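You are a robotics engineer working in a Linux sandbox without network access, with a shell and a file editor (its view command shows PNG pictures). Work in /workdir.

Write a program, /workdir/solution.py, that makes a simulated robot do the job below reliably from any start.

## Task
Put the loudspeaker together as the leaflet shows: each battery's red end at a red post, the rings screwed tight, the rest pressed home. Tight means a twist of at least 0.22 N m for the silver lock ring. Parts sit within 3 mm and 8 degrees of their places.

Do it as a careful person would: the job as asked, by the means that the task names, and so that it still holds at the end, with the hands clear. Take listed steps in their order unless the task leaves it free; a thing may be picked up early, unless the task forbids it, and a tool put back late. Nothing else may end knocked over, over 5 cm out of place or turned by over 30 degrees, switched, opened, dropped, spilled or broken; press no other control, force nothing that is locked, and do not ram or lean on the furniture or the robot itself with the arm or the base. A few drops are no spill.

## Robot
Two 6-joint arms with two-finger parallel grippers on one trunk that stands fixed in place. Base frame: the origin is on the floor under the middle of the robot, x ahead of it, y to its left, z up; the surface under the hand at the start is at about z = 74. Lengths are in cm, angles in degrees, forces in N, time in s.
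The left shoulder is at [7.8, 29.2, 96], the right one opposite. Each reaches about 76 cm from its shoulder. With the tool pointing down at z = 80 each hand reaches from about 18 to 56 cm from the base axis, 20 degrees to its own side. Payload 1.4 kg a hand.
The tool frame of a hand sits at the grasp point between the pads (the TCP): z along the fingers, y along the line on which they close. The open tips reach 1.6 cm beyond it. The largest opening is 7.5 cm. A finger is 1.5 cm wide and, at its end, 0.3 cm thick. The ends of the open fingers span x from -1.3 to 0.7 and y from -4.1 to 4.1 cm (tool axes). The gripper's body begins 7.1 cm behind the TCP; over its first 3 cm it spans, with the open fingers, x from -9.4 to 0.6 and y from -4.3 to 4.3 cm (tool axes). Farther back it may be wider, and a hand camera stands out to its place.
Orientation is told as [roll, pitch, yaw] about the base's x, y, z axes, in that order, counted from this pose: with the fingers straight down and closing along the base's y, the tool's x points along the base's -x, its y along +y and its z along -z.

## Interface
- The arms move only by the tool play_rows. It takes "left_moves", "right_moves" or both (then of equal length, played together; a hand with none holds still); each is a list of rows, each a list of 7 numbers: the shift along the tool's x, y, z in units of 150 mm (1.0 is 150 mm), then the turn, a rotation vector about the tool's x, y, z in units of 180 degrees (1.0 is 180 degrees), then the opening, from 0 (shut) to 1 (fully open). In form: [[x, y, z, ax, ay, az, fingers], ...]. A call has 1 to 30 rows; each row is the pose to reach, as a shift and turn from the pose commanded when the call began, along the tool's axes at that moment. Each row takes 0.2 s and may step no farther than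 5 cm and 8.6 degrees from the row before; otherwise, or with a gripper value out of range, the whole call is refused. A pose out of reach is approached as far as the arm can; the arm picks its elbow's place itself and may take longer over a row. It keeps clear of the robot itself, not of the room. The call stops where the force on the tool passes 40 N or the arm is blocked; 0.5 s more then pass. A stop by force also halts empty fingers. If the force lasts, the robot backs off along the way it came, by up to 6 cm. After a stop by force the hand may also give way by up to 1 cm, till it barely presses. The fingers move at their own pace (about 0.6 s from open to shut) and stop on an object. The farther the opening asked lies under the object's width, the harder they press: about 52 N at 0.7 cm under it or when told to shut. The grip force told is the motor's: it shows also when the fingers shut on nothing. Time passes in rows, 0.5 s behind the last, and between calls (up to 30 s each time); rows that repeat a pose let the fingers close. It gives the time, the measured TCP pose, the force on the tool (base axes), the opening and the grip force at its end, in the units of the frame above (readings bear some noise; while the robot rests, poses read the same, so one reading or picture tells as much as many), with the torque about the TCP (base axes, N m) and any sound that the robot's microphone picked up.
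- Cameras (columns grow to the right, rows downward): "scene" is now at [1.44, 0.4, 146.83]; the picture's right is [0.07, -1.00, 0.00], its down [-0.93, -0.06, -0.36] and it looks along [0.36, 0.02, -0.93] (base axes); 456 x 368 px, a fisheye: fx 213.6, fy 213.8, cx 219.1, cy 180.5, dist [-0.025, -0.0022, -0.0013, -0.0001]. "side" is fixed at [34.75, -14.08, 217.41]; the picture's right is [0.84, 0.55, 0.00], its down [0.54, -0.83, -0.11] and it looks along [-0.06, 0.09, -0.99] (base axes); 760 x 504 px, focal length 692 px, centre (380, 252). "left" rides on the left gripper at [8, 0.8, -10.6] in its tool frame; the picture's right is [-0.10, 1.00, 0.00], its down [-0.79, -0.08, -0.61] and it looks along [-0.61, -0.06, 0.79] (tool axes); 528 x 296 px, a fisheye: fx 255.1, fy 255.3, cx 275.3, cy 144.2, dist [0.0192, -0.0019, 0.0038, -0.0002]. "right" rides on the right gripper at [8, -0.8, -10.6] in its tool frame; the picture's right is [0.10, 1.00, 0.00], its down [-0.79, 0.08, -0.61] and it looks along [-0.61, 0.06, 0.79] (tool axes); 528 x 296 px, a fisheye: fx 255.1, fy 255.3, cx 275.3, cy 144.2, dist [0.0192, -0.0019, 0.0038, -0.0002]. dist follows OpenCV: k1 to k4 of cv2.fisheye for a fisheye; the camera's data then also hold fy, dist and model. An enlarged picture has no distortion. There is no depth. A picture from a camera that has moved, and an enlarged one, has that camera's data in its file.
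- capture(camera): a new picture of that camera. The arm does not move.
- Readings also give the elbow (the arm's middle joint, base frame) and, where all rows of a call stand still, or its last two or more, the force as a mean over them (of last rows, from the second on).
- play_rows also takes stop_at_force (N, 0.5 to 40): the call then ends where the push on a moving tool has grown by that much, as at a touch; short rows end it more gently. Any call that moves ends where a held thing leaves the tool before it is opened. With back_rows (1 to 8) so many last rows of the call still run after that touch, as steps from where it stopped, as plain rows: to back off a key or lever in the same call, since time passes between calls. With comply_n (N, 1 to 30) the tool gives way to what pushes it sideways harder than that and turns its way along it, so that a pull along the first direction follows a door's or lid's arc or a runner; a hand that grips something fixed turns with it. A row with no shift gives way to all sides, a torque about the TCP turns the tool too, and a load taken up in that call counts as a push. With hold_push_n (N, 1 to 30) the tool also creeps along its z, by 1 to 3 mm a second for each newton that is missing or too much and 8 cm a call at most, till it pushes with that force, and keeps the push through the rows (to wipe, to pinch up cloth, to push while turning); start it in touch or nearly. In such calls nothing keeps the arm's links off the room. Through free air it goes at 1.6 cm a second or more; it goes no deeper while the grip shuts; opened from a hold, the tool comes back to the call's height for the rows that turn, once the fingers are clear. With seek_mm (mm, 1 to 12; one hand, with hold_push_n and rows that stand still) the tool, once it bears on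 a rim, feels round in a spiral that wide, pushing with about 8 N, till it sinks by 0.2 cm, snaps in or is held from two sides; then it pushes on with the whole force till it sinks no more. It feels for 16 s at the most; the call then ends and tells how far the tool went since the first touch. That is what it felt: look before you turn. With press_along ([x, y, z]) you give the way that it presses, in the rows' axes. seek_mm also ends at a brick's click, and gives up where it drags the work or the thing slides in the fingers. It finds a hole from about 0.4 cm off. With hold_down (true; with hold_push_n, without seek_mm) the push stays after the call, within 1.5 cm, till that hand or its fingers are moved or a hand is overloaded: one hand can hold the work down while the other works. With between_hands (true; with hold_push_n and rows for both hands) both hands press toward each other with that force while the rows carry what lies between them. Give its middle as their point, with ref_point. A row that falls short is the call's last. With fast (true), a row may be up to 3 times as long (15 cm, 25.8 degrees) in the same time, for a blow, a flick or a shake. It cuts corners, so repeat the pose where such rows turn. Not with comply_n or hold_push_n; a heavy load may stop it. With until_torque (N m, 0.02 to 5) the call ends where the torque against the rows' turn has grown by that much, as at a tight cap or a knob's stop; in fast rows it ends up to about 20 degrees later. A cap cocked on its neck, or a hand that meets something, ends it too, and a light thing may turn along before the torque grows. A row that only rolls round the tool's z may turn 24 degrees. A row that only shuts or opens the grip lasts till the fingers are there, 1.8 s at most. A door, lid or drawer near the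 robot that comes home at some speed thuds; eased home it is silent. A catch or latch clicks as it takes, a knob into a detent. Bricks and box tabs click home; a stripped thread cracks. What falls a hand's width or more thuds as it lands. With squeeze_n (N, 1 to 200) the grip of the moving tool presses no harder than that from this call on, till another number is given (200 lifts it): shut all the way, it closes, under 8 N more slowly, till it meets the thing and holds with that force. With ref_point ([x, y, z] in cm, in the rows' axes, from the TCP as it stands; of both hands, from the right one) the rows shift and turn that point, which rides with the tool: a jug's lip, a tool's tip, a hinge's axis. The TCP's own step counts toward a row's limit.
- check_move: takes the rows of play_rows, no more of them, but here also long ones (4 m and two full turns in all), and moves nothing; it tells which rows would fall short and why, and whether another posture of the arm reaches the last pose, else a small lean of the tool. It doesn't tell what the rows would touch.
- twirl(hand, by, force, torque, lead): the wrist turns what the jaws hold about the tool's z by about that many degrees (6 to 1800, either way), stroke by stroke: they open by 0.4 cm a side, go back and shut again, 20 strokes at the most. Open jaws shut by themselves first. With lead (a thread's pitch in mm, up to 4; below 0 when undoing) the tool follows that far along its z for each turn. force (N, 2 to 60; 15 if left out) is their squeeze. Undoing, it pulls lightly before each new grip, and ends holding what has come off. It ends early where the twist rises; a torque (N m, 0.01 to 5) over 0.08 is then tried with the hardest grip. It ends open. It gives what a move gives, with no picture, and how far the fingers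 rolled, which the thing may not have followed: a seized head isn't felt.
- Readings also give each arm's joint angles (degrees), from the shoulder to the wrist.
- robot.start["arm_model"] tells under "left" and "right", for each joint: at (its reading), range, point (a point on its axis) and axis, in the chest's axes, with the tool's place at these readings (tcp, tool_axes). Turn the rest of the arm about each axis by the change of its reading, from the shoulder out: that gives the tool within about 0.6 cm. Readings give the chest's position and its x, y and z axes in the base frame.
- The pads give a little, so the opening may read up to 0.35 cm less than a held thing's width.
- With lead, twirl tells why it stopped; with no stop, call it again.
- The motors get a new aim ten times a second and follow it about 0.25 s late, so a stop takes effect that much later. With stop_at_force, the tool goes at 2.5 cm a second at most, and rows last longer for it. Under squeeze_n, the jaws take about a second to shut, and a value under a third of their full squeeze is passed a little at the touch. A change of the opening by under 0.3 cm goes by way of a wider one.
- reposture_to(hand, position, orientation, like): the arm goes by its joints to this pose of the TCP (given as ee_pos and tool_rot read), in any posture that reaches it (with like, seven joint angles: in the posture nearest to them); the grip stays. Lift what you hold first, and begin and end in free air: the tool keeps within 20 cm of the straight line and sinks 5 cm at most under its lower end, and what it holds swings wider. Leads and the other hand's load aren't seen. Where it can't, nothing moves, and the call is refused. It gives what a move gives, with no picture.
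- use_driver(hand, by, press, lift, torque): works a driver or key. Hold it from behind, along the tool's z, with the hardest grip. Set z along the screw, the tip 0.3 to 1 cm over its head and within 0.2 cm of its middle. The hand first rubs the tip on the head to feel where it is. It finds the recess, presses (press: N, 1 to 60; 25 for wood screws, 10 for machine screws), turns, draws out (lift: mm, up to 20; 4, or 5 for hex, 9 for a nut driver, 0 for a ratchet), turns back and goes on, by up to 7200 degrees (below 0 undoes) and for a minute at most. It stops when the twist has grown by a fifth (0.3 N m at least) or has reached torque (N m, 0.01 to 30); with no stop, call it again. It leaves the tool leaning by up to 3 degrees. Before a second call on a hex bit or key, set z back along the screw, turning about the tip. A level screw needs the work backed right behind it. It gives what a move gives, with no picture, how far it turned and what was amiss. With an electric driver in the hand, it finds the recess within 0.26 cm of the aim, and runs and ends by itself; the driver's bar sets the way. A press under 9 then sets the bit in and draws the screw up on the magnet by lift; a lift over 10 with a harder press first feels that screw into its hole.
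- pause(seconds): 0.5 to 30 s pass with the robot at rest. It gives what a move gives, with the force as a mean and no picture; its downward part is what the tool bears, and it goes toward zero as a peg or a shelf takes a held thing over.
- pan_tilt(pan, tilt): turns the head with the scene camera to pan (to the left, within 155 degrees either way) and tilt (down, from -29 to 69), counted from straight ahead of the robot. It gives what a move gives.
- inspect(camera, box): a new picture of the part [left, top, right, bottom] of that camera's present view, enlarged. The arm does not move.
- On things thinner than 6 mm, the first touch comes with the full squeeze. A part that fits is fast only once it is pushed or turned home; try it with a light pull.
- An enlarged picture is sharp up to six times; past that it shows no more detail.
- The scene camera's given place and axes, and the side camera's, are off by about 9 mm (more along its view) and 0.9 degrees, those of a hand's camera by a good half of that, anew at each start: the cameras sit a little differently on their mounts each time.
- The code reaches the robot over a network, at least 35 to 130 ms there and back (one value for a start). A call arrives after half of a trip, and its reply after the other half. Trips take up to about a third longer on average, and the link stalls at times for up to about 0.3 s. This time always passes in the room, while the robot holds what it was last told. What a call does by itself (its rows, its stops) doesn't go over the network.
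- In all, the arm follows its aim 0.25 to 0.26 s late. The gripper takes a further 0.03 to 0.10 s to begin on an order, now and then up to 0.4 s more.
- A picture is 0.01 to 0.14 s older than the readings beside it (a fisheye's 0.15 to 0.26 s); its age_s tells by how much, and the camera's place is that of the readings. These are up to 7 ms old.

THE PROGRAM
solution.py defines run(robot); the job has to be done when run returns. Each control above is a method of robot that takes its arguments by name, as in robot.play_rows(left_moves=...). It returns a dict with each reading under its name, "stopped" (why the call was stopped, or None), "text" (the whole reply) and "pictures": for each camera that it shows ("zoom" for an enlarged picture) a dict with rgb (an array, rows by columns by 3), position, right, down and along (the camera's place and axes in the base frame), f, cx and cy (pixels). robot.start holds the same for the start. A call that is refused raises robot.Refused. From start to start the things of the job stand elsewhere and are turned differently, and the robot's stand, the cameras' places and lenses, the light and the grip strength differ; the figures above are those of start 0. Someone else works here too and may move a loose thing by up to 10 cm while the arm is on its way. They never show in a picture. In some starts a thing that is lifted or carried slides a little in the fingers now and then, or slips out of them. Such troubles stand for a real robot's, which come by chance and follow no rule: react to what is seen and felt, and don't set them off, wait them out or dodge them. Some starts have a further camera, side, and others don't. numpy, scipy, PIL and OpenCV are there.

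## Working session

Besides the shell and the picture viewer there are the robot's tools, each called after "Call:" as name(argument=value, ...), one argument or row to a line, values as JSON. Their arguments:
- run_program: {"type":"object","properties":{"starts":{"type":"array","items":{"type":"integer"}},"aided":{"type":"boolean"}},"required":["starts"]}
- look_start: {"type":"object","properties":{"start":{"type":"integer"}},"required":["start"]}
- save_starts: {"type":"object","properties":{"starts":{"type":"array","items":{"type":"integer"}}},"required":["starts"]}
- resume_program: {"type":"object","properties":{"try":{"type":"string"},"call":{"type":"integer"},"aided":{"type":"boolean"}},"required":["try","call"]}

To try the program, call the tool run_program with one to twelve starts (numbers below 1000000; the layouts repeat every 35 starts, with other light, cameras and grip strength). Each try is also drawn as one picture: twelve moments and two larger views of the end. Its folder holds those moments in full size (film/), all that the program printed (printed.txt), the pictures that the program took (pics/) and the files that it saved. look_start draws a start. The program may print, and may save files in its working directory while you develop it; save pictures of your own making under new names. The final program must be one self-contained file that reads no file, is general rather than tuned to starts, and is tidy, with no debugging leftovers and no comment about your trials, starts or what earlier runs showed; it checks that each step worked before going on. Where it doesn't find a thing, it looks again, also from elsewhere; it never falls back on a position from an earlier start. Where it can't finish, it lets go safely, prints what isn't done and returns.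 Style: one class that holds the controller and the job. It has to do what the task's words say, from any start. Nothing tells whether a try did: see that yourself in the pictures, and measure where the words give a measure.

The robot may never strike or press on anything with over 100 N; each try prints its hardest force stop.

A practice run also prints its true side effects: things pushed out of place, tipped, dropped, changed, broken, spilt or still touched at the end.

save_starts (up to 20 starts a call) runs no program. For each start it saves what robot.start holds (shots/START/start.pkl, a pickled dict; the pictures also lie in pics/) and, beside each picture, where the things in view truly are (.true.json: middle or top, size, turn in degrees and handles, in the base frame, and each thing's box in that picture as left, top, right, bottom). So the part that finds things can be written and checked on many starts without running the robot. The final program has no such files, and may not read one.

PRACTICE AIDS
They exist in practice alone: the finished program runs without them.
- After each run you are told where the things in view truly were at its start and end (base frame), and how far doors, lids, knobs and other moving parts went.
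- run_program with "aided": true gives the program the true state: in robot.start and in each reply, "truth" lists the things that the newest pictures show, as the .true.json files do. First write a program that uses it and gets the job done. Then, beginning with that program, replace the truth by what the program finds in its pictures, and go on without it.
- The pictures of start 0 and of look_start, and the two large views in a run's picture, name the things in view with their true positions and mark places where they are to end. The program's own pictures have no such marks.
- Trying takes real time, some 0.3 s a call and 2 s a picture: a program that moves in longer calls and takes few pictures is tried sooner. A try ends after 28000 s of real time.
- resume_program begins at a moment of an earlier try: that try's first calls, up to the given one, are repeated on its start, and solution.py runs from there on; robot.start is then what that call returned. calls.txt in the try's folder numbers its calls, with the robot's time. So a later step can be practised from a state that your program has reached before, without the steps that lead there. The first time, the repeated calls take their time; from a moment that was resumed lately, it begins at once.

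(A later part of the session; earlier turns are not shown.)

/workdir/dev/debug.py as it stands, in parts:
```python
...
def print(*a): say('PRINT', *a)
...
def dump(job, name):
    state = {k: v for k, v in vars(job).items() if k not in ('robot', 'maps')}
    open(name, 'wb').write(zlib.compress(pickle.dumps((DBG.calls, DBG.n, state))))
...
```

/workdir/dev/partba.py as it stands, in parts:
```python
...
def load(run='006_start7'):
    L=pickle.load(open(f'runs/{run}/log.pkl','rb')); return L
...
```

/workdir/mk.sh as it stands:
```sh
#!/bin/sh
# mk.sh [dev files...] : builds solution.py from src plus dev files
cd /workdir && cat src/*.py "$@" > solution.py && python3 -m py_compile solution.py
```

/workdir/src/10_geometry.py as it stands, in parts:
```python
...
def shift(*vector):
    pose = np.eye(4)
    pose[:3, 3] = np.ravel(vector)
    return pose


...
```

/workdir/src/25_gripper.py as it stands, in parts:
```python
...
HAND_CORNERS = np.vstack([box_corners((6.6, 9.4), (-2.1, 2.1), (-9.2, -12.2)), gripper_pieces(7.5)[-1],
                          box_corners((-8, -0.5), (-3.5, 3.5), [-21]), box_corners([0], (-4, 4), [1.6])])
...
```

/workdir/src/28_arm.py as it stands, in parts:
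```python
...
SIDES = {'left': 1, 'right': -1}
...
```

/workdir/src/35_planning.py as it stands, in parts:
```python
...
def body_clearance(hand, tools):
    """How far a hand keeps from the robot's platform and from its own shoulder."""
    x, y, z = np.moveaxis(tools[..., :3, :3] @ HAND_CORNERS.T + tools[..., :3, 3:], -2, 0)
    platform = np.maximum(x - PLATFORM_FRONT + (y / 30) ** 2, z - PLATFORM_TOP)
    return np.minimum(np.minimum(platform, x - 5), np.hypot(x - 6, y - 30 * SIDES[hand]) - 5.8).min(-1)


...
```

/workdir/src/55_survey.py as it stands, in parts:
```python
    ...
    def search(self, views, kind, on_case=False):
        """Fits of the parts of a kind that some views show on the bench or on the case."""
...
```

```bash
cd /workdir && cat src/55_survey.py src/70_job.py
```

```text
    # ------------------------------------------------------------ looking with the head

    def head_view(self, point, radius):
        """An enlarged picture round a point, with the robot's own platform masked."""
        head = self.head
        local = apply(inverse(head.correction @ view_of(head.lens).pose), point)
        box = zoom_box(head.lens, local, radius / length(local), 76)
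        view = view_of(self.robot.inspect(camera='scene', box=box)['pictures']['zoom'])
        view.image *= head.gains
        view.pose = head.correction @ view.pose
        mask_convex(view, [PLATFORM], 6)
        return view

    def find_case(self):
        """Finds the case, and corrects the head camera so that the case stands level on the mat."""
        self.note(self.robot.pan_tilt(pan=0, tilt=60))
        lens = self.robot.capture(camera='scene')['pictures']['scene']
        self.head = head = Record(lens=lens, correction=np.eye(4), gains=np.ones(3, np.float32))
        image, seen = plan_view([self.head_view((50, 0, MAT), 36)])
        dark = seen & (image.max(2) < 0.55 * np.median(image.max(2)[seen]))
        edges_at = edge_source([(shape_of('case'), np.eye(4))])
        for point in peaks(cv2.blur(dark.astype(np.float32), (int(22 / STEP), int(6 / STEP))), 3, 3):
            view, middle = self.head_view(point, 16), shift(point[0], point[1], MAT)
            guesses = [middle @ shift(0, 0, rise) @ turn(Z, yaw) for rise in (0, -2, 2) for yaw in range(-12, 13, 2)]
            spread = covariance((3, 3, 1.5), (0.9, 0.9, 6))
            fit = max((fit_pose(view, edges_at, guess, spread, 0.35, prior=middle) for guess in
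                       search_pose(view, edges_at, guesses, (0, 0, 0), 13, 4, 0.15)[:4]), key=lambda fit: fit.merit)
            if fit.support > 0.65:
                pose = shift(*fit.pose[:2, 3], MAT) @ turn(Z, heading(fit.pose[:3, 0]))
                head.correction, head.gains = pose @ inverse(fit.pose), balance(view, fit.pose)
                self.case = new_thing('case', pose)
                self.things = [self.case]
                return
        raise Setback('the case is not found')

    def bench_views(self):
        return [self.head_view(apply(self.case.pose, (-6, y, 0)), 21) for y in (-30, 0, 30)]

    def missing(self, kind):
        return len(PARTS[kind].seats) - sum(thing.kind == kind for thing in self.things)

    def doubts(self, kind, place):
        """How often in this step a part was sought in vain at a place."""
        return sum(name == kind and length(point - place) < 2 for name, point in self.doubted)

    def on_bench(self, points):
        """Which points lie where a part can be."""
        ahead, aside, up = np.moveaxis(apply(inverse(self.case.pose), points), -1, 0)
        return (self.ground[cells_of(points)] < MAT + 4) & (ahead > TABLE_EDGE) & (np.abs(aside) < 48) & (up < 9)

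    def search(self, views, kind, on_case=False):
        """Fits of the parts of a kind that some views show on the bench or on the case."""
        shape, heights = shape_of(kind), self.resting_heights()
        views = [seen_from(view, view.pose) for view in views]
        screens = [thing for thing in self.seated() if on_case and thing.kind != kind]
        for view in views:
            mask_convex(view, [apply(thing.pose, shape_of(thing.kind).specks) for thing in self.things
                               if not any(thing is screen for screen in screens)], 2)
        if on_case:
            places = apply(self.case.pose, [(0, y, 3.5) for y in np.arange(-10.5, 11, 3.5)])
        else:
            places = likely_places(views, kind, self.on_bench(PLAN_GRID))
        fits = []
        for rank, place in enumerate(places):
            view = max(views, key=lambda view: inset(view, place))
            if inset(view, place) > 0 and sum(fit.merit > 0.78 for fit in fits) < self.missing(kind):
                fit = recognise(view, kind, place, 2.8 if on_case else 1.0 + 0.4 * shape.radius, heights, screens)
                fit.middle = apply(fit.pose, shape.middle)
                fit.merit -= (0.08 if on_case else 0.015 * max(0, rank - 1)) + 0.6 * max(0.0, 0.45 - fit.share)
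                doubts = self.doubts(kind, fit.middle)
                fit.merit = max(fit.merit - 0.17 * doubts, 0.61 * (fit.merit > 0.76 and doubts < 3))
                fit.merit *= self.on_bench(fit.middle)
                twins = [other for other in fits if length(other.middle - fit.middle) < 2]
                fits = [other for other in fits if length(other.middle - fit.middle) >= 2]
                fits.append(max([fit, *twins], key=lambda fit: fit.merit))
        return fits

    def adopt(self, kind, fits, least=0.5, doubt=0.22):
        """Adds the best of some fits to the known things."""
        for fit in sorted(fits, key=lambda fit: -fit.merit)[:self.missing(kind)]:
            if fit.merit > least:
                self.things.append(new_thing(kind, fit.pose, lying_spread(kind, fit.pose, self.resting_heights(), doubt)))

    def search_bench(self, views, kinds=CLEAREST_FIRST, wanted=None):
        """Finds the missing parts on the bench; a wanted kind that may have been dropped also on the case."""
        for kind in kinds:
            if self.missing(kind):
                fits = self.search(views, kind)
                if kind in self.handled & {wanted} and sum(fit.merit > 0.72 for fit in fits) < self.missing(kind):
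                    fits += self.search([self.head_view(self.case.pose[:3, 3], 15)], kind, on_case=True)
                self.adopt(kind, fits)

    def still_there(self, views, thing):
        view = max(views, key=lambda view: inset(view, middle_of(thing)))
        edges_at = part_edges(thing.kind, thing.pose, [self.case])
        fit = fit_pose(view, edges_at, thing.pose, covariance(0.15, 2), 0.2, shape_of(thing.kind).middle)
        return judged(view, thing.kind, fit).merit > 0.6

    def out_of_sight(self, eye, thing):
        """Tells whether the assembly hides much of a loose part of which nothing has cast doubt."""
        points = apply(thing.pose, shape_of(thing.kind).specks)
        hidden = barred(self.seated(), points, unit(eye - points))
        return self.from_case(thing)[0] > 3 and hidden.mean() > 0.35 and not self.doubts(thing.kind, middle_of(thing))

    def survey(self, wanted):
        """Looks anew at where the loose parts lie, and ever harder for a wanted kind."""
        views = self.bench_views()
        kept = [thing for thing in self.things if thing.seated or self.out_of_sight(views[0].pose[:3, 3], thing)]
        self.things = kept + [thing for thing in self.things if all(thing is not other for other in kept)
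                              and thing.kind != wanted and self.still_there(views, thing)]
        self.search_bench(views, wanted=wanted)
        if not self.loose(wanted):
            self.things = kept
            self.search_bench(views, (wanted, *CLEAREST_FIRST))
        self.remap()
        if not self.loose(wanted):
            self.search_with_hands(wanted)
        if not self.loose(wanted):
            self.doubted = []

    def search_with_hands(self, kind):
        """Looks for a part from the arms' side, where the head may not see it."""
        for arm in self.arms:
            self.engage(arm)
            side = SIDES[arm.name]
            for ahead, aside in (-18, 30), (-18, 8), (0, 4), (2, 24):
                point = apply(self.case.pose, (ahead, aside * side, 0))
                bearing, tilt = heading(point - [6, 30 * side, 0]), np.interp(point[0], (25, 60), (25, 40))
                goal = shift(max(point[0] - 3, 30), point[1], MAT + 15) @ tool_attitude(bearing / 2, tilt)
                self.travel(arm, self.raised(arm, goal, 0))
                view = self.hand_view(arm, point, 20)
                view.pose = true_tool(arm) @ arm.mount
                self.adopt(kind, self.search([view], kind, ahead == 0 and kind in self.handled), 0.58, 0.7)
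                if self.loose(kind):
                    self.remap()
                    return

    def forget(self, thing):
        self.things = [other for other in self.things if other is not thing]

    def seated(self):
        return [thing for thing in self.things if thing.seated]

    def loose(self, kind):
        return [thing for thing in self.things if thing.kind == kind and not thing.seated]

    def from_case(self, thing):
        return apply(inverse(self.case.pose), middle_of(thing))

    def battery_seat(self, view, seat):
        """A battery's seat, turned so that its red end points to the bay's red post."""
        middle = apply(seat, shape_of('battery').middle)
        red = colour_maps(view.image, False)[RED]
        post = box_corners((-0.4, 0.4), (-0.15, 0.15), (0.0, 0.5))
        ahead, behind = (sample(red, project(view, middle + way * 3.4 * seat[:3, 2] + filled(post, 0.1))[None]).mean()
                         for way in (1, -1))
        return seat if ahead >= behind else shift(middle) @ turn(Z, 180) @ shift(-middle) @ seat

    def resting_heights(self):
        """The heights of the bench and the assembly, without their narrow ridges."""
        heights = self.ground.copy()
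        for thing in self.seated():
            points = apply(thing.pose, shape_of(thing.kind).skin)
            np.maximum.at(heights, cells_of(points), points[:, 2])
        return -widened(-heights, 0.25)

    # ------------------------------------------------------------ the job

    def prepare(self):
        """Clears the view, finds the case and the parts, and calibrates the arms."""
        for arm in self.arms:
            self.park(arm)
        self.find_case()
        case, views = self.case.pose, self.bench_views()
        self.ground = ground_map(case, leaflet_foot(views, case))
        self.steps = [(kind, case @ seat) for kind, spec in PARTS.items() for seat in spec.seats]
        self.steps = [(kind, self.battery_seat(views[1], seat) if kind == 'battery' else seat) for kind, seat in self.steps]
        self.search_bench(views)
        self.remap()
        for arm in self.arms:
            self.calibrate(arm)

    def note_setback(self, setback):
        print(f'Setback: {setback}.')
        for arm in self.arms:
            arm.mishaps += [] if arm.parked else [true_tool(arm)]

    def fetch_early(self):
        """Lays those parts nearer that the growing assembly would shut off."""
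        for attempt in range(7):
            behind = [thing for thing in self.things if not thing.seated and self.from_case(thing)[0] > 2]
            plans = [self.fetch_plan(thing) for thing in behind if self.shut_off_later(thing)]
            plan = min(plans, key=lambda plan: plan.cost, default=None)
            if not plan or not np.isfinite(plan.cost):
                return
            try:
                if self.pick(plan):
                    self.lay_down(plan.arm)
            except Setback as setback:
                self.note_setback(setback)
                self.clear_hands()
                self.doubted = self.doubted if attempt > 1 else []
                self.survey(plan.thing.kind)

    def done(self, kind, seat):
        return any(thing.seated and thing.kind == kind and deviation(kind, thing.pose, seat)[0] < 1 for thing in self.things)

    def lying_in(self, kind, seat):
        """The part, if any, that is in a seat but not yet made fast."""
        return next((thing for thing in self.loose(kind) if nearly_seated(kind, thing.pose, seat)), None)

    def bring(self, kind, seat):
        """Takes a loose part, by stopovers if need be, to its seat and lets it go there."""
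        for _ in range(6):
            plan = self.pick(self.choose(kind, seat))
            if plan and plan.final:
                self.insert(plan.arm, seat, plan.place)
                self.release(plan.arm)
                return plan.thing, plan.arm
            if plan and plan.place is None:
                self.lay_down(plan.arm)
            elif plan:
                self.put_down(plan.arm, plan.place)
        raise Setback(f'the {kind} cannot be brought to its place')

    def secure(self, thing, seat, arm, insist):
        """Presses or screws home a part that lies in its seat, and checks that it sits right.

        With `insist`, a part that is pressed home must also be heard to snap in.
        """
        kind, spec = thing.kind, PARTS[thing.kind]
        if kind != 'battery':
            seat = min(seat @ spec.spins, key=lambda spun: apart(spun, thing.pose)[1])
        if not arm:
            points = apply(seat, shape_of(kind).points)
            above = np.r_[points[:, :2].mean(0), points[:, 2].max() + 1.5]
            arm = self.hover(thing, seat, press(apply(inverse(seat), above), 4.0)).arm
        aside, high, tilt = self.measure_seated(arm, thing, seat)
        if not self.fastened and (aside > 0.6 or tilt > 20 or high > max(spec.entry, 0.5)):
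            raise Setback(f'the {kind} is not in its place')
        if kind == 'ring' and not self.fastened:
            aside, high, tilt = self.measure_seated(self.screw_tight(thing, seat), thing, seat)
        for hard in False, True:
            for spot in spec.presses:
                if not self.fastened:
                    aside, high, tilt = self.measure_seated(self.press_home(thing, seat, spot, hard), thing, seat)
        if not self.fastened and (aside > 0.28 or tilt > 6 or high > 0.25):
            raise Setback(f'the {kind} does not sit right')
        if not self.fastened and spec.presses:
            if insist:
                raise Setback(f'the {kind} has not snapped in')
            print(f'The {kind} sits in its place, but it was not heard to snap in.')
        thing.pose, thing.seated = seat, True
        self.remap()

    def let_go(self, arm):
        """Frees a hand after a setback.  A part that is in its seat stays there; another is laid down."""
        thing = arm.held
        self.ease(arm)
        if thing and arm.width < max(thing.width - 0.9, 0.15):
            self.forget(thing)
            arm.held = thing = None
        if thing:
            pose = true_tool(arm) @ thing.grip
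            offs = [deviation(kind, pose, seat) for kind, seat in self.steps if kind == thing.kind]
            if any(aside < 0.4 and high < PARTS[thing.kind].snug for aside, high, _ in offs):
                return self.release(arm)
        elif not arm.parked:
            self.set_jaws(arm, min(arm.width + 0.5, 7.5))
        if not arm.parked:
            self.withdraw(arm, 3.0)
        if thing:
            self.lay_down(arm)

    def clear_hands(self):
        """Empties and parks both arms, trying again if that is itself interrupted."""
        for arm in sorted(self.arms, key=lambda arm: arm.parked) * 3:
            try:
                if arm.held or not arm.parked:
                    self.let_go(arm)
                    self.park(arm)
            except Setback as setback:
                print(f'While clearing the {arm.name} hand: {setback}.')

    def fit_part(self, kind, seat):
        """One step of the leaflet.  After each setback it looks anew and tries again."""
        tries_in_seat, self.doubted, self.twists, self.fastened = 0, [], [], False
        for arm in self.arms:
            arm.mishaps = []
        for attempt in range(14):
            if self.clock > PATIENCE:
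                break
            try:
                if attempt or not self.loose(kind):
                    self.clear_hands()
                    if not self.lying_in(kind, seat):
                        self.survey(kind)
                thing, arm = self.lying_in(kind, seat), None
                tries_in_seat += bool(thing)
                if not thing or (tries_in_seat % 2 == 0 and kind != 'ring' and not self.fastened):
                    thing, arm = self.bring(kind, seat)
                return self.secure(thing, seat, arm, insist=tries_in_seat < 4)
            except Setback as setback:
                self.note_setback(setback)
        raise Setback(f'giving up on the {kind}')

    def inspect_speaker(self):
        """Checks with the head camera that all outer parts still sit in place.  Tells whether they do."""
        self.clear_hands()
        view, sound = self.head_view(self.case.pose[:3, 3], 14), True
        for thing in [thing for thing in self.things if thing.kind not in ('case', 'battery', 'board', 'woofer')]:
            edges_at = part_edges(thing.kind, thing.pose, [other for other in self.things if other is not thing])
            fit = fit_pose(view, edges_at, thing.pose, covariance(0.15, 2), 0.2, shape_of(thing.kind).middle)
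            if fit.support < 0.35 and thing.kind not in ('baffle', 'ring'):
                self.forget(thing)
                sound = False
        return sound

    def assemble(self):
        try:
            self.prepare()
            self.fetch_early()
            for _ in range(3):
                for kind, seat in self.steps:
                    if not self.done(kind, seat):
                        self.fit_part(kind, seat)
                if self.inspect_speaker():
                    break
        except Setback as setback:
            print(f'Stopping: {setback}.')
        self.clear_hands()
        undone = [kind for kind, seat in self.steps if not self.done(kind, seat)] if self.steps else list(PARTS)
        print(f'Not done: {", ".join(undone)}.' if undone else 'The loudspeaker is assembled.')


def run(robot):
    Assembler(robot).assemble()
```

```bash
cd /workdir && cat dev/debug.py dev/cfg.py dev/cfg_body.py; cat dev/sub.py; cat dev/t8.py; cat dev/t20.py; cat dev/t22.py
```

```text
# ======== development only
import time, pickle, os, traceback, zlib, base64
np.set_printoptions(precision=2, suppress=True, linewidth=250)
DBG = Record(n=0, truth=[], t=0, t0=time.time(), calls=0, cpu=time.process_time(), job=None, last={}, keep=False)
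LOGF, JLOG = open('log.txt', 'w'), open('joints.txt', 'w')
_print = print
def say(*a):
    s = ' '.join(map(str, a))
    while '  ' in s: s = s.replace('  ', ' ')
    _print(f'[{DBG.calls} {DBG.t:.0f}s]', s.replace('[ ', '[').replace(' ]', ']'), file=LOGF, flush=True)
def print(*a): say('PRINT', *a)
def deg(six): return np.r_[six[:3], np.degrees(six[3:])]
def attitude(T): return f'lean {np.degrees(np.arcsin(-T[2, 0])):.0f} roll {np.degrees(np.arcsin(T[2, 1])):.0f} yaw {wrap(heading(T[:3, 1]) - 90):.0f}'
class Spy:
    def __init__(s, robot):
        s.r = robot; s.Refused = robot.Refused; s.start = dict(robot.start)
        if 'left_ee_pos' not in s.start: s.start.update(s.pause(seconds=.5))
    def __getattr__(s, name):
        def call(**k):
            if time.time() - DBG.t0 > CFG.get('limit', 1e9): say('PRINT time limit'); raise SystemExit
            try: r = getattr(s.r, name)(**k)
            except s.Refused as e:
                DBG.calls += 1; say('  !! refused', name, str(e)[:200]); raise
            DBG.calls += 1; DBG.t = r.get('t', DBG.t)
            if 'left_ee_pos' in r: DBG.last = r
            if r.get('truth'): DBG.truth = r['truth']
            for line in r['text'].split('\n'):
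                if any(w in line for w in ('heard', 'out of reach', 'stopped')): say('  !!', line[:160])
            return r
        return call
def overlay(view, edges_at, pose, tag):
    im = (255 * (view.image[..., ::-1].clip(0, 255) / 255) ** .7).astype(np.uint8).copy()
    im[view.usable < .5] //= 2
    e = moved_edges(edges_at, pose, view.pose[:3, 3]); keep, px, n, w = project_edges(view, e)
    for u in px[::2]: cv2.circle(im, (int(u[0] * 16), int(u[1] * 16)), 8, (0, 0, 255), -1, cv2.LINE_AA, 4)
    cv2.putText(im, tag, (3, 14), 0, .5, (0, 255, 255)); return im
_fit = fit_pose; FITS = [[]]
def fit_pose(view, edges_at, *a, **k):
    r = _fit(view, edges_at, *a, **k)
    if len(FITS) > 1: FITS[-1].append((r, view, edges_at))
    return r
def watch(name, text, before=lambda *a, **k: None, picture=False):
    old = getattr(Assembler, name)
    def new(self, *a, **k):
        FITS.append([]); b = before(self, *a, **k); line = ''; out = None
        try:
            out = old(self, *a, **k)
            try: line = text(self, b, out, *a, **k)
            except Exception: line = 'LOGERR ' + traceback.format_exc()[-300:]
            return out
        except Setback as e: line = 'X'; raise
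        finally:
            fits = FITS.pop()
            if picture and fits:
                r, view, edges_at = max(fits, key=lambda f: f[0].merit); DBG.n += 1
                line = f'#{DBG.n} sup {r.support:.2f} m {r.merit:.2f}/{len(fits)} ' + line
                cv2.imwrite(f'f{DBG.n:03d}.jpg', overlay(view, edges_at, r.pose, f'{DBG.n} c{DBG.calls} {name} {r.support:.2f}'))
            if line: say(name, line)
    setattr(Assembler, name, new)
def world():
    c = DBG.job.case.pose
    return shift(round((c[0, 3] - 2.2) / 5) * 5 + 2.2, round((c[1, 3] - .2) / 5) * 5 + .2, MAT) @ inverse(c)
def truth_of(kind, near):
    c = [t for t in DBG.truth if kind in t['name']]; near = apply(world(), near)
    return min(c, key=lambda t: length(np.array(t['centre']) - near)) if c else None
def true_off(kind, near, point=None):
    t = truth_of(kind, near)
    return f"T {np.array(t['centre']) - apply(world(), near if point is None else point)} tilt {t['tilt']} yaw {t['yaw']}" if t else 'T-'
def rel(p): return apply(inverse(DBG.job.case.pose), p).round(1)
def fread(arm): return np.array(DBG.last.get(arm.name + '_ft_force')).round(0)
watch('calibrate_mount', lambda s, b, o, arm, op: f'{arm.name} {arm.mount[:3, 3]}', picture=True)
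watch('calibrate', lambda s, b, o, arm: f'{arm.name} {arm.errors[:15]} gains {arm.gains}')
watch('fix_on_kit', lambda s, b, o, arm, *a: f'{arm.name} {"" if o else "FAILED"} jump {deg(motion_between((0, 0, 1.5), b, true_tool(arm)))}', lambda s, arm, *a: true_tool(arm), True)
watch('fix_in_hand', lambda s, b, o, arm: f'{arm.held.kind} w {arm.width} change {deg(motion_between(shape_of(arm.held.kind).middle, b, arm.held.grip))}', lambda s, arm: arm.held.grip, True)
watch('fix_on_thing', lambda s, b, o, arm, t, **k: f'{t.kind} change {deg(motion_between(shape_of(t.kind).middle, b, inverse(true_tool(arm)) @ t.pose))} tilt {angle(t.pose[:3, 2], Z):.0f} {true_off(t.kind, middle_of(t))}',
      lambda s, arm, t, **k: inverse(true_tool(arm)) @ t.pose, True)
def _obs(s, b, o, arm, seat):
    t = arm.held; m = shape_of(t.kind).middle; pose = true_tool(arm) @ t.grip
    return f'OFF {deg(motion_between(m, seat, pose))} ' + true_off(t.kind, apply(pose, m), apply(seat, m))
watch('observe', _obs, picture=True)
watch('settle', lambda s, b, o, arm, goal, *a, **k: f'{o} err {deg(motion_between(a[3] if len(a) > 3 else (0, 0, 1.5), goal, true_tool(arm)))}')
watch('bear', lambda s, b, o, arm, goal, point, force, *a: f'{force:.0f}N {"SWAY" * (len(a) > 1)} h {o:.2f} off {motion_between(point, goal, true_tool(arm))[:2]} F {fread(arm)}')
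def _plan(p): return f'{p.arm.name} cost {p.cost:.1f} w {p.width} {"final" if p.final else "STOPOVER"}{" ROUGH" * p.way.grasps.rough} from {rel(middle_of(p.thing))} tilt {angle(p.thing.pose[:3, 2], Z):.0f} pick {attitude(p.thing.pose @ p.spin @ p.grasp)} place {p.place is not None and attitude(p.place @ p.grasp)}'
watch('choose', lambda s, b, o, *a: _plan(o) + f' cpu {time.process_time() - b:.0f}', lambda *a: time.process_time())
watch('pick', lambda s, b, o, plan: 'None' if o is None else _plan(o))
watch('measure_seated', lambda s, b, o, arm, t, seat: f'{t.kind} {np.array(o)} snapped {s.fastened} {true_off(t.kind, apply(seat, shape_of(t.kind).middle))}', picture=True)
watch('put_down', lambda s, b, o, arm, pose: f'done at {rel(pose[:3, 3])} tilt {angle(pose[:3, 2], Z):.0f} {attitude(true_tool(arm))}')
watch('renew_command', lambda s, b, o, arm: f'{arm.name} after {b[1]} moved {arm.joints - b[0]}' * bool(np.abs(arm.joints - b[0]).max() > .3), lambda s, arm: (arm.joints.copy(), arm.unchecked))
watch('survey', lambda s, b, o, k: f'{k} {[rel(middle_of(t)) for t in s.loose(k)]} cpu {time.process_time() - b:.0f}', lambda *a: time.process_time())
watch('press_plan', lambda s, b, o, *a: f'{o.arm.name} {o.cost:.1f} {attitude(o.tool)}')
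watch('screw_plan', lambda s, b, o, *a: f'{o.arm.name} {o.cost:.1f} n {len(o.tools)} {attitude(o.tools[0])} .. {attitude(o.tools[-1])}' if np.isfinite(o.cost) else 'inf')
def _ringT(s, arm): return true_off('ring', apply(true_tool(arm), FINGERTIP), s.case.pose[:3, 3] + [0, 0, 4.75])
watch('turn_ring', lambda s, b, o, arm, tools: f'{len(tools)} twist {o:.2f} F {fread(arm)} M {DBG.last.get(arm.name + "_moment")} ' + _ringT(s, arm))
watch('tighten', lambda s, b, o, arm, tool, c, w: f'{o} wanted {w:.2f}')
def _found(s, b, o, *a, **k):
    out = []
    for t in s.things:
        if not t.seated:
            u = truth_of(t.kind, middle_of(t)); d = length(np.array(u['centre']) - apply(world(), middle_of(t))) if u else 99
            if d > .5 or (t.kind != 'battery' and abs(u['tilt'] - angle(t.pose[:3, 2], Z)) > 8): out.append(f'WRONG {t.kind} {rel(middle_of(t))} d {d:.1f} tilt {angle(t.pose[:3, 2], Z):.0f}/{u and u["tilt"]}')
    return f'missing {[k for k in PARTS if s.missing(k)]} ' + ' | '.join(out) * bool(DBG.truth)
watch('search_bench', _found)
watch('find_case', lambda s, b, o: f'{s.case.pose[:3, 3]} yaw {heading(s.case.pose[:3, 0]):.1f} gains {s.head.gains}', picture=True)
watch('inspect_speaker', lambda s, b, o: f'{o}')
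_aim = Assembler.aim
def aim(self, arm, aims, *a, **k):
    b = arm.joints.copy()
    try: return _aim(self, arm, aims, *a, **k)
    finally: _print(DBG.calls, arm.name[0], traceback.extract_stack(limit=2)[0].name, len(aims), 'from', b, 'first', np.array(aims[0]) - b, 'aim', np.array(aims[-1]) - b, 'got', arm.joints - b, 'F', fread(arm), file=JLOG, flush=True)
Assembler.aim = aim
def dump(job, name):
    state = {k: v for k, v in vars(job).items() if k not in ('robot', 'maps')}
    open(name, 'wb').write(zlib.compress(pickle.dumps((DBG.calls, DBG.n, state))))
_fit_part = Assembler.fit_part
def fit_part(self, kind, seat):
    i = [k for k, (_, s) in enumerate(self.steps) if s is seat][0]
    dump(self, f'state{i}.pkl'); say(f'===== STEP {i} {kind} real {time.time() - DBG.t0:.0f} cpu {time.process_time() - DBG.cpu:.0f}')
    if i >= CFG.get('stop', 99): raise SystemExit
    return _fit_part(self, kind, seat)
Assembler.fit_part = fit_part
CFG = {}
def run(robot):
    spy = Spy(robot)
    try:
        if 'state' in CFG:
            job = Assembler.__new__(Assembler); DBG.calls, DBG.n, state = pickle.loads(zlib.decompress(base64.b64decode(CFG['state'])))
            vars(job).update(state); job.robot = spy; job.remap(); job.prepare = lambda: None; job.note(spy.start)
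        else: job = Assembler(spy)
        DBG.job = job
        CFG.get('main', Assembler.assemble)(job)
    except SystemExit: pass
    except Exception: say('CRASH', traceback.format_exc()); _print('CRASH')
    say(f'END real {time.time() - DBG.t0:.0f} cpu {time.process_time() - DBG.cpu:.0f}')
CFG.update(limit=5700)
def body_main(job):
    rng = np.random.default_rng(int(abs(job.arms[0].joints).sum() * 1000))
    out = []
    for arm in job.arms:
        side = SIDES[arm.name]
        job.follow(arm, job.line(arm, shift(30, 44 * side, 97) @ tool_attitude(30 * side, 0), 15))
    for arm in job.arms:
        side = SIDES[arm.name]
        job.follow(arm, job.line(arm, shift(36, 15 * side, 90) @ tool_attitude(0, 0), 15))
        t0 = time.time()
        while time.time() - t0 < 80:
            y, z = side * rng.uniform(-28, 42), rng.uniform(75.5, 82)
            A = tool_attitude(rng.uniform(-180, 180), rng.uniform(-40, 50), rng.uniform(-30, 30))
            T = np.array([shift(x, y, z) @ A for x in np.arange(40, 8, -.25)])
            c = body_clearance(arm.name, T); k = np.argmax(c < 6)
            T = T[k:k + 28]
            q = solve_joints(arm.name, T)
            if len(T) < 28 or c[0] < 6 or np.minimum(q - JOINT_LOW, JOINT_HIGH - q).min() < 2: continue
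            rows = [[*(untwist(inverse(arm.command) @ p) / ROW_UNITS).tolist(), 1.0] for p in [forward(arm.name, (q[0] + arm.joints) / 2), *T]]
            if len(out) % 3 == 0:
                for r in rows: r[6] = .3
            try: text = job.robot.r.check_move(**{arm.name + '_moves': rows})['text']
            except job.robot.Refused as e: text = 'REFUSED ' + str(e)
            out.append((arm.name, T, rows[0][6], text))
        job.follow(arm, job.line(arm, shift(30, 44 * side, 97) @ tool_attitude(30 * side, 0), 15))
    pickle.dump(out, open('body.pkl', 'wb'))
CFG.update(main=body_main, limit=400)
def sub(f,a,b,n=1):
    f='/workdir/'+f; s=open(f).read(); assert a in s,(f,a); open(f,'w').write(s.replace(a,b,n))
def between(f,a,b,new):
    f='/workdir/'+f; s=open(f).read(); i=s.index(a); j=s.index(b,i) if b else len(s); open(f,'w').write(s[:i]+new+s[j:])
exec(open('dev/inhand.py').read())
def job_at(run,i):
    job=Assembler.__new__(Assembler); vars(job).update(state(run,i)); [setattr(a,'mishaps',[]) for a in job.arms]; job.twists=[]; job.remap(); return job
def show(job,th):
    job.remap(without=th)
    for arm in job.arms:
        g=grasps_of(th.kind); c,p=job.stances(arm,th.kind,th.pose,g,1.2); k=(c+g.costs).argmin()
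        r=rough_grasps(arm,th); rc=job.stances(arm,th.kind,th.pose,r,1.2)[0] if len(r.tools) else np.array([np.inf])
        print(' ',arm.name,f'{c[k]:.1f}',attitude(p[k]@g.tools[k]),'rough',len(r.tools),f'{rc.min():.1f}','base',arm.errors[BASE],'e3',arm.errors[2].round(1))
if __name__=='__main__' and len(sys.argv)>3:
    job=job_at(sys.argv[1],int(sys.argv[2]))
    for th in job.loose(sys.argv[3]): print(middle_of(th),job.case.pose[:3,3],job.ground[cells_of(middle_of(th))]); show(job,th)
exec(open('dev/t8.py').read().split("if __name__")[0])
def why(job,th):
    job.remap(without=th); g=grasps_of(th.kind)
    for arm in job.arms:
        print(arm.name,'errors',arm.errors[:15].round(1))
        poses=np.array([th.pose@s for s in PARTS[th.kind].spins])
        T=(poses[None]@g.tools[:,None]).reshape(-1,4,4); W=np.repeat(g.widths,len(poses))
        ok=(T[:,2,2]<-.5)&(np.abs(T[:,2,1])<.6); T,W=T[ok],W[ok]
        true=solve_joints(arm.name,shift(-arm.errors[BASE])@T); read=true-joint_errors(arm,true)
        room=np.minimum(read-JOINT_LOW,JOINT_HIGH-read); ok=room.min(1)>2
        print('  all',len(T),'reach',ok.sum(),'limits',(room<2).sum(0))
        T,W,read=T[ok],W[ok],read[ok]
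        cr=np.zeros(len(T))
        for w in np.unique(W): cr[W==w]=crowding_cost(arm,job.maps,T[W==w],w,min(w+1.2,7.5))
        c1=body_clearance(arm.name,forward(arm.name,read)); c2=body_clearance(arm.name,T)
        print('  free',np.isfinite(cr).sum())
        for name,sel in ('free',np.isfinite(cr)),('any',np.ones(len(T),bool)):
            idx=np.flatnonzero(sel); idx=idx[np.argsort(-np.minimum(c1,c2+2)[idx])]; seen=[]
            for k in idx:
                if all(apart(T[k],T[j])[1]>30 for j in seen):
                    seen.append(k); print('   ',name,f'w {W[k]} clear {c1[k]:.1f} true {c2[k]:.1f} crowd {cr[k]:.1f}',attitude(T[k]),read[k].round(0))
                if len(seen)>2: break
for run,i,kind in (('021_start47',1,'battery'),('021_start42',9,'grille')):
    job=job_at(run,i)
    for th in job.loose(kind): print(run,middle_of(th),job.case.pose[:3,3],th.pose[:3,2]); why(job,th)
exec(open('dev/t8.py').read().split("if __name__")[0])
import re
job=job_at('021_start39',9); seat=job.steps[9][1]; th=job.loose('grille')[0]
job.remap(without=th); g=grasps_of('grille'); arm=job.arms[1]
w=job.seat_ways(arm,'grille',seat,g); tips=gripper_points(4.7,4.7)[0]
low=np.array([apply(T,tips)[:,2].min() for T in g.tools]); lean=np.degrees(np.arcsin(-g.tools[:,2,0]))
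for k in np.flatnonzero((abs(lean-30)<1)&(g.tools[:,2,2]<0)): print(f'tip {low[k]:.2f} grasp {g.costs[k]:.1f} seat {w.costs[k]:.1f}')
for d in sorted(glob.glob('runs/021_*')):
    L=open(d+'/log.txt').read().split('\n')
    for i,l in enumerate(L):
        if 'fix_in_hand' in l and ' grille ' in l and 'pick' in L[i+1] and 'final' in L[i+1]:
            s=[x for x in L[i-3:i] if 'settle' in x][-1]
            print(d[-2:],l.split()[0],'settle',s.split('err')[1],'change',l.split('change')[1],'tilt',L[i+1].split('tilt')[1].split()[0])
```

```bash
cd /workdir && python3 - <<'E'
import pickle
for s in (7,12,4):
    d=pickle.load(open(f'runs/022_start{s}/body.pkl','rb'))
    print(s,len(d))
    for x in d[:3]:
        print(x[0],x[2],x[3][:600])
E
```

```text
7 584
left 0.3 left hand would fall short: row 29 (row 29: the arm would meet the robot's body; short by 0.3 cm and 0.0 degrees; no clear posture reaches the last pose from here; it does with the tool turned by [-10.0, 9.0, -7.0] degrees about the base axes)
left 1.0 left hand would fall short: row 29 (row 29: the arm would meet the robot's body; short by 0.3 cm and 0.0 degrees; no clear posture reaches the last pose from here; it does with the tool turned by [11.0, 22.0, -17.0] degrees about the base axes)
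left 1.0 left hand would fall short: row 29 (row 29: the arm would meet the robot's body; short by 0.4 cm and 0.0 degrees; no clear posture reaches the last pose from here; it does with the tool turned by [-12.0, 6.0, -6.0] degrees about the base axes)
12 526
left 0.3 left hand would fall short: row 29 (row 29: the arm would meet the robot's body; short by 0.3 cm and 0.0 degrees; no clear posture reaches the last pose from here; it does with the tool turned by [2.0, 13.0, 7.0] degrees about the base axes)
left 1.0 every row is in reach
left 1.0 every row is in reach
4 576
left 0.3 left hand would fall short: row 26, 27, 28, 29 (row 26: the arm would meet the robot's body; short by 0.4 cm and 0.0 degrees; no clear posture reaches the last pose from here; it does with the tool turned by [-7.0, 12.0, -6.0] degrees about the base axes)
left 1.0 every row is in reach
left 1.0 every row is in reach
```

```bash
cd /workdir && ./mk.sh dev/debug.py dev/cfg.py && cat dev/inhand.py | head -30 && cat > dev/t23.py <<'E'
exec(open('dev/t8.py').read().split("if __name__")[0])
import re,collections
D=[]
for s in (7,12,4):
    for hand,T,op,text in pickle.load(open(f'runs/022_start{s}/body.pkl','rb')):
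        m=re.search(r'\(row (\d+): (.*?); short by ([\d.]+) cm',text)
        if m: k=int(m[1])-2; why=m[2]; short=float(m[3])
        else: k=None; why=text[:30]; short=0
        D.append((s,hand,T,op,k,why,short))
print(collections.Counter(d[5] for d in D))
for s in (7,12,4):
  for hand in SIDES:
    for op in (1.0,.3):
        c=[body_clearance(hand,shift(d[6],0,0)@d[2][d[4]]) for d in D if d[0]==s and d[1]==hand and d[3]==op and d[4] is not None and d[4]>=0]
        n=sum(1 for d in D if d[0]==s and d[1]==hand and d[3]==op)
        print(s,hand,op,n,len(c),np.percentile(c,[0,10,25,50,75,90,97,100]))
free=[body_clearance(d[1],d[2][-1]) for d in D if d[4] is None]
print('free',np.percentile(free,[0,10,50,90,100]))
print('via',sum(d[4]==-1 for d in D),'first',sum(d[4]==0 for d in D))
pickle.dump(D,open('dev/bodyD.pkl','wb'))
E
export OMP_NUM_THREADS=1 OPENBLAS_NUM_THREADS=1; python3 dev/t23.py
```

```text
exec(open('dev/off.py').read())
import zlib
def state(run,i):
    return pickle.loads(zlib.decompress(open(f'runs/{run}/state{i}.pkl','rb').read()))[2]
def shots(run,word,kind):
    calls=[int(l.split()[0]) for l in open(f'runs/{run}/calls.txt') if 'inspect' in l]; files=sorted(glob.glob(f'runs/{run}/pics/*_zoom.json'),key=lambda f:int(f.split('/')[-1].split('_')[0]))
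    F=dict(zip(calls,files)); st=state(run,1); hand=None
    for l in open(f'runs/{run}/log.txt'):
        if '] choose ' in l: hand=l.split()[3]
        if word in l and f' {kind} ' in l and int(l.split()[0][1:]) in F:
            f=F[int(l.split()[0][1:])]; p=json.load(open(f)); p['rgb']=cv2.imread(f[:-4]+'png')[...,::-1]
            arm=st['arms'][hand=='right']; v=seen_from(view_of(p),arm.mount); v.image*=arm.gains
            w=float(l.split(' w ')[1].split()[0]); mask_convex(v,gripper_pieces(w),3); yield v,l
def compare(kind,models,guesses,runs):
    S=[build_shape(m,.1) for m in models]; ims=[]
    for run in runs:
        for v,l in shots(run,'fix_in_hand',kind):
            E=edge_source([(S[0],np.eye(4))],backdrop=AIR); m=S[0].middle
            st=search_pose(v,E,guesses,m,S[0].radius,2.0,.06)[:4]
            f0=max((best_fit(v,E,[p],covariance(1,10),.2,m,p) for p in st),key=lambda f:f.support); out=f'{run[4:]} {apply(f0.pose,m)}'
            sight=unit(apply(f0.pose,m)-v.pose[:3,3])
            for s in S:
                E=edge_source([(s,np.eye(4))],backdrop=AIR); f=best_fit(v,E,[f0.pose],covariance(1,10),.15,m,f0.pose,.99)
                d=apply(f.pose,m)-apply(f0.pose,m); out+=f' | {f.support:.2f} far {d@sight:.2f} side {length(d-sight*(d@sight)):.2f}'
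            print(out); ims.append(draw(v,[(E,f.pose)],1))
    return ims
Counter({'every row is in reach': 1097, "the arm would meet the robot's body": 589})
7 left 1.0 201 61 [-0.6  -0.41 -0.11  0.3   0.74  1.2   1.32  1.41]
7 left 0.3 101 28 [-0.56 -0.16  0.06  0.35  0.8   1.33  1.45  1.51]
7 right 1.0 188 66 [-0.63 -0.35 -0.11  0.21  0.57  1.05  1.28  1.75]
7 right 0.3 94 35 [-0.5  -0.33 -0.04  0.22  0.64  0.93  1.03  1.11]
12 left 1.0 179 74 [-0.66 -0.36 -0.09  0.17  0.84  1.12  1.28  1.48]
12 left 0.3 90 27 [-0.6  -0.42 -0.26  0.15  0.33  0.75  0.88  0.96]
12 right 1.0 171 71 [-0.6  -0.33 -0.13  0.14  0.51  1.11  1.53  2.19]
12 right 0.3 86 30 [-0.58 -0.46 -0.37  0.15  0.81  1.31  1.58  1.86]
4 left 1.0 194 72 [-0.52 -0.35 -0.15  0.27  0.71  1.06  1.44  2.21]
4 left 0.3 98 34 [-0.63 -0.32 -0.06  0.3   0.61  0.99  1.41  1.89]
4 right 1.0 190 65 [-0.68 -0.31  0.03  0.29  0.73  1.2   1.63  1.89]
4 right 0.3 94 26 [-0.52 -0.34 -0.1   0.32  0.69  1.    1.34  1.66]
free [-1.   -0.88  0.24  2.57  4.84]
via 0 first 0
```

```bash
cd /workdir && grep -h '!!' runs/021_*/log.txt runs/019_*/log.txt | grep -v heard | sed 's/^\[[0-9 s]*\]//' | sed 's/[0-9.]\+/N/g' | sort | uniq -c | sort -rn | head -20; grep -n -B3 -A2 "body" runs/021_start42/log.txt | cut -c1-230 | head -70
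```

```text
     12   !! left hand out of reach, approached as far as the arm can: row N (row N: the arm would meet the robot's body; short by N cm and N degrees)
      8   !! stopped in row N (right hand): the held thing left the tool; the commanded pose is now the measured one
      6   !! stopped in row N (left hand): the arm was blocked (hand on something outside); the commanded pose is now the measured one
      4   !! right hand out of reach, approached as far as the arm can: row N (row N: joint N at its end (N is at the shoulder); short by N cm and N degrees)
      2   !! stopped in row N (right hand): the arm was blocked (hand on something outside); the commanded pose is now the measured one
      2   !! stopped in row N (left hand): the force on the tool passed its limit at N N (the readings are from after the stop); the commanded pose is now the measured one
      1   !! stopped in row N (right hand): the force on the tool passed its limit at N N (the readings are from after the stop); the commanded pose is now the measured one
      1   !! stopped in row N (left hand): the held thing left the tool; the commanded pose is now the measured one
      1   !! stopped in row N (left hand): the arm was blocked; the commanded pose is now the measured one
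      1   !! right hand out of reach, approached as far as the arm can: row N (row N: the arm would meet the robot's body; short by N cm and N degrees)
      1   !! left hand out of reach, approached as far as the arm can: row N (row N: the arm can't take that pose from this posture; short by N cm and N degrees)
505-[786 1473s] PRINT Setback: the grille cannot be gripped as it lies.
506-[794 1487s] search_bench missing ['grille'] 
507-[794 1487s] search_bench missing ['grille'] 
508:[795 1529s]  !! left hand out of reach, approached as far as the arm can: row 9 (row 9: the arm would meet the robot's body; short by 1.0 cm and 2.0 degrees)
509-[795 1529s] survey X
510-[795 1529s] PRINT Setback: the arm was stopped.
511-[799 1534s] renew_command left after inf moved [0.04 -0.01 -1.02 0.99 0.13 -0.11]
512-[804 1537s] search_bench missing ['grille'] 
513-[804 1537s] search_bench missing ['grille'] 
514:[805 1578s]  !! left hand out of reach, approached as far as the arm can: row 9 (row 9: the arm would meet the robot's body; short by 1.2 cm and 3.0 degrees)
515-[805 1578s] survey X
516-[805 1578s] PRINT Setback: the arm was stopped.
517-[809 1583s] renew_command left after inf moved [0.35 0.09 -0.69 0.62 -0.16 -0.21]
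518-[814 1586s] search_bench missing ['grille'] 
519-[814 1586s] search_bench missing ['grille'] 
520:[815 1625s]  !! left hand out of reach, approached as far as the arm can: row 9 (row 9: the arm would meet the robot's body; short by 1.3 cm and 3.0 degrees)
521-[815 1625s] survey X
522-[815 1625s] PRINT Setback: the arm was stopped.
--
527-[824 1633s] PRINT Setback: the grille cannot be gripped as it lies.
528-[828 1633s] search_bench missing ['grille'] 
529-[828 1633s] search_bench missing ['grille'] 
530:[829 1686s]  !! left hand out of reach, approached as far as the arm can: row 9 (row 9: the arm would meet the robot's body; short by 1.1 cm and 3.0 degrees)
531-[829 1686s] survey X
532-[829 1686s] PRINT Setback: the arm was stopped.
533-[833 1691s] renew_command left after inf moved [-0.04 0.15 -0.7 0.63 0.04 -0.01]
534-[838 1694s] search_bench missing ['grille'] 
535-[838 1694s] search_bench missing ['grille'] 
536:[839 1734s]  !! left hand out of reach, approached as far as the arm can: row 9 (row 9: the arm would meet the robot's body; short by 1.0 cm and 3.0 degrees)
537-[839 1734s] survey X
538-[839 1734s] PRINT Setback: the arm was stopped.
539-[843 1739s] renew_command left after inf moved [0.24 0.17 -0.66 0.34 -0.07 -0.11]
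540-[848 1742s] search_bench missing ['grille'] 
541-[848 1742s] search_bench missing ['grille'] 
542:[849 1781s]  !! left hand out of reach, approached as far as the arm can: row 9 (row 9: the arm would meet the robot's body; short by 1.2 cm and 3.0 degrees)
543-[849 1781s] survey X
544-[849 1781s] PRINT Setback: the arm was stopped.
545-[853 1786s] renew_command left after inf moved [0.04 0.09 -1.03 0.78 -0.07 -0.11]
546-[858 1789s] search_bench missing ['grille'] 
547-[858 1789s] search_bench missing ['grille'] 
548:[859 1828s]  !! left hand out of reach, approached as far as the arm can: row 9 (row 9: the arm would meet the robot's body; short by 1.3 cm and 3.0 degrees)
549-[859 1828s] survey X
550-[859 1828s] PRINT Setback: the arm was stopped.
551-[863 1833s] renew_command left after inf moved [0. 0.06 -0.62 0.84 0. -0.1]
552-[868 1836s] search_bench missing ['grille'] 
553-[868 1836s] search_bench missing ['grille'] 
554:[869 1876s]  !! left hand out of reach, approached as far as the arm can: row 9 (row 9: the arm would meet the robot's body; short by 1.3 cm and 3.0 degrees)
555-[869 1876s] survey X
556-[869 1876s] PRINT Setback: the arm was stopped.
557-[873 1881s] renew_command left after inf moved [0.27 0.06 -0.96 0.79 -0.13 -0.19]
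558-[878 1884s] search_bench missing ['grille'] 
559-[878 1884s] search_bench missing ['grille'] 
560:[879 1923s]  !! left hand out of reach, approached as far as the arm can: row 9 (row 9: the arm would meet the robot's body; short by 1.2 cm and 3.0 degrees)
561-[879 1923s] survey X
562-[879 1923s] PRINT Setback: the arm was stopped.
563-[883 1928s] renew_command left after inf moved [0.3 0.23 -0.98 0.68 -0.1 -0.1]
564-[888 1931s] search_bench missing ['grille'] 
565-[888 1931s] search_bench missing ['grille'] 
566:[889 1970s]  !! left hand out of reach, approached as far as the arm can: row 9 (row 9: the arm would meet the robot's body; short by 1.1 cm and 3.0 degrees)
567-[889 1970s] survey X
568-[889 1970s] PRINT Setback: the arm was stopped.
569-[893 1975s] renew_command left after inf moved [0.09 0.11 -0.76 0.73 -0.11 -0.1]
570-[898 1978s] search_bench missing ['grille'] 
571-[898 1978s] search_bench missing ['grille'] 
572:[899 2016s]  !! left hand out of reach, approached as far as the arm can: row 9 (row 9: the arm would meet the robot's body; short by 1.3 cm and 3.0 degrees)
573-[899 2016s] survey X
574-[899 2016s] PRINT Setback: the arm was stopped.
575-[903 2022s] renew_command left after inf moved [-0.01 0.13 -1.28 1.02 -0.01 0.]
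576-[908 2025s] search_bench missing ['grille'] 
577-[908 2025s] search_bench missing ['grille'] 
```

```bash
cd /workdir && grep -n "PLATFORM" src/*.py | head; cat > dev/t24.py <<'E'
exec(open('dev/t8.py').read().split("if __name__")[0])
from scipy.optimize import least_squares
D=pickle.load(open('dev/bodyD.pkl','rb'))
M=np.diag([1,-1,1,1.])
def L(d,T): return T if d[1]=='left' else M@T@M
B=np.array([L(d,shift(d[6],0,0)@d[2][d[4]]) for d in D if d[4] is not None])
F=np.array([L(d,d[2][-1]) for d in D if d[4] is None])
P=B[:,:3,:3]@HAND_CORNERS.T+B[:,:3,3:]
x,y,z=np.moveaxis(P,-2,0)
c=np.stack([np.maximum(x-16.9+(y/30)**2,z-85.4),x-5,np.hypot(x-6,y-30)-5.8])
k=c.min(0).argmin(1); w=c[:,np.arange(len(k)),k].argmin(0); cm=c.min((0,2))
import collections
for key in sorted(set(zip(w,k//8))):
    s=(w==key[0])&(k//8==key[1]); print(key,s.sum(),np.percentile(cm[s],[0,10,50,90,100]))
P=F[:,:3,:3]@HAND_CORNERS.T+F[:,:3,3:]
x2,y2,z2=np.moveaxis(P,-2,0)
c2=np.stack([np.maximum(x2-16.9+(y2/30)**2,z2-85.4),x2-5,np.hypot(x2-6,y2-30)-5.8])
k2=c2.min(0).argmin(1); w2=c2[:,np.arange(len(k2)),k2].argmin(0); cm2=c2.min((0,2))
for key in sorted(set(zip(w2,k2//8))):
    s=(w2==key[0])&(k2//8==key[1]); print('free',key,s.sum(),np.percentile(cm2[s],[0,10,50,90,100]))
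i=np.arange(len(k))
im=np.full((900,1400,3),255,np.uint8)
col=[(255,0,0),(0,160,0),(0,0,255),(0,0,0)]
for j in i:
    cv2.circle(im,(int(350+y[j,k[j]]*7),int(850-x[j,k[j]]*35)),2,col[k[j]//8],-1)
    cv2.circle(im,(int(700+x[j,k[j]]*30),int(850-(z[j,k[j]]-72)*25)),2,col[k[j]//8],-1)
for v in range(0,22,2): cv2.putText(im,str(v),(5,int(850-v*35)),0,.4,(0,0,0)); cv2.putText(im,str(v),(700+v*30,890),0,.4,(0,0,0))
for v in range(-40,50,10): cv2.putText(im,str(v),(350+v*7,890),0,.4,(0,0,0))
for v in range(72,104,2): cv2.putText(im,str(v),(1360,int(850-(v-72)*25)),0,.4,(0,0,0))
cv2.imwrite('v.png',im)
E
export OMP_NUM_THREADS=1 OPENBLAS_NUM_THREADS=1; python3 dev/t24.py
```

```text
src/35_planning.py:9:PLATFORM_FRONT, PLATFORM_TOP = 16.9, 85.4
src/35_planning.py:53:    platform = np.maximum(x - PLATFORM_FRONT + (y / 30) ** 2, z - PLATFORM_TOP)
src/35_planning.py:84:    in_platform = np.minimum(PLATFORM_FRONT + 0.5 - lines[..., 0], PLATFORM_TOP - lines[..., 2])
src/40_survey.py:9:PLATFORM = box_corners((5, PLATFORM_FRONT), (-44, 44), (80, PLATFORM_TOP))
src/40_survey.py:120:    distance = (PLATFORM_TOP - eye[2]) / np.minimum(lines[:, 2], -1e-3)
src/40_survey.py:121:    hidden = (distance > 0) & (eye[0] + distance * lines[:, 0] < PLATFORM_FRONT + 0.3)
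src/55_survey.py:12:        mask_convex(view, [PLATFORM], 6)
(np.int64(0), np.int64(0)) 222 [-0.68 -0.26  0.17  1.07  2.21]
(np.int64(0), np.int64(1)) 219 [-0.63 -0.45  0.23  1.02  1.89]
(np.int64(0), np.int64(2)) 147 [-0.63 -0.28  0.33  1.33  2.19]
(np.int64(2), np.int64(0)) 1 [0.94 0.94 0.94 0.94 0.94]
free (np.int64(0), np.int64(0)) 436 [-1.   -0.83  0.48  2.83  4.64]
free (np.int64(0), np.int64(1)) 500 [-1.   -0.9  -0.04  1.97  4.84]
free (np.int64(0), np.int64(2)) 152 [-1.   -0.86  0.74  2.78  4.7 ]
free (np.int64(2), np.int64(0)) 9 [1.45 1.8  3.31 4.29 4.42]
```

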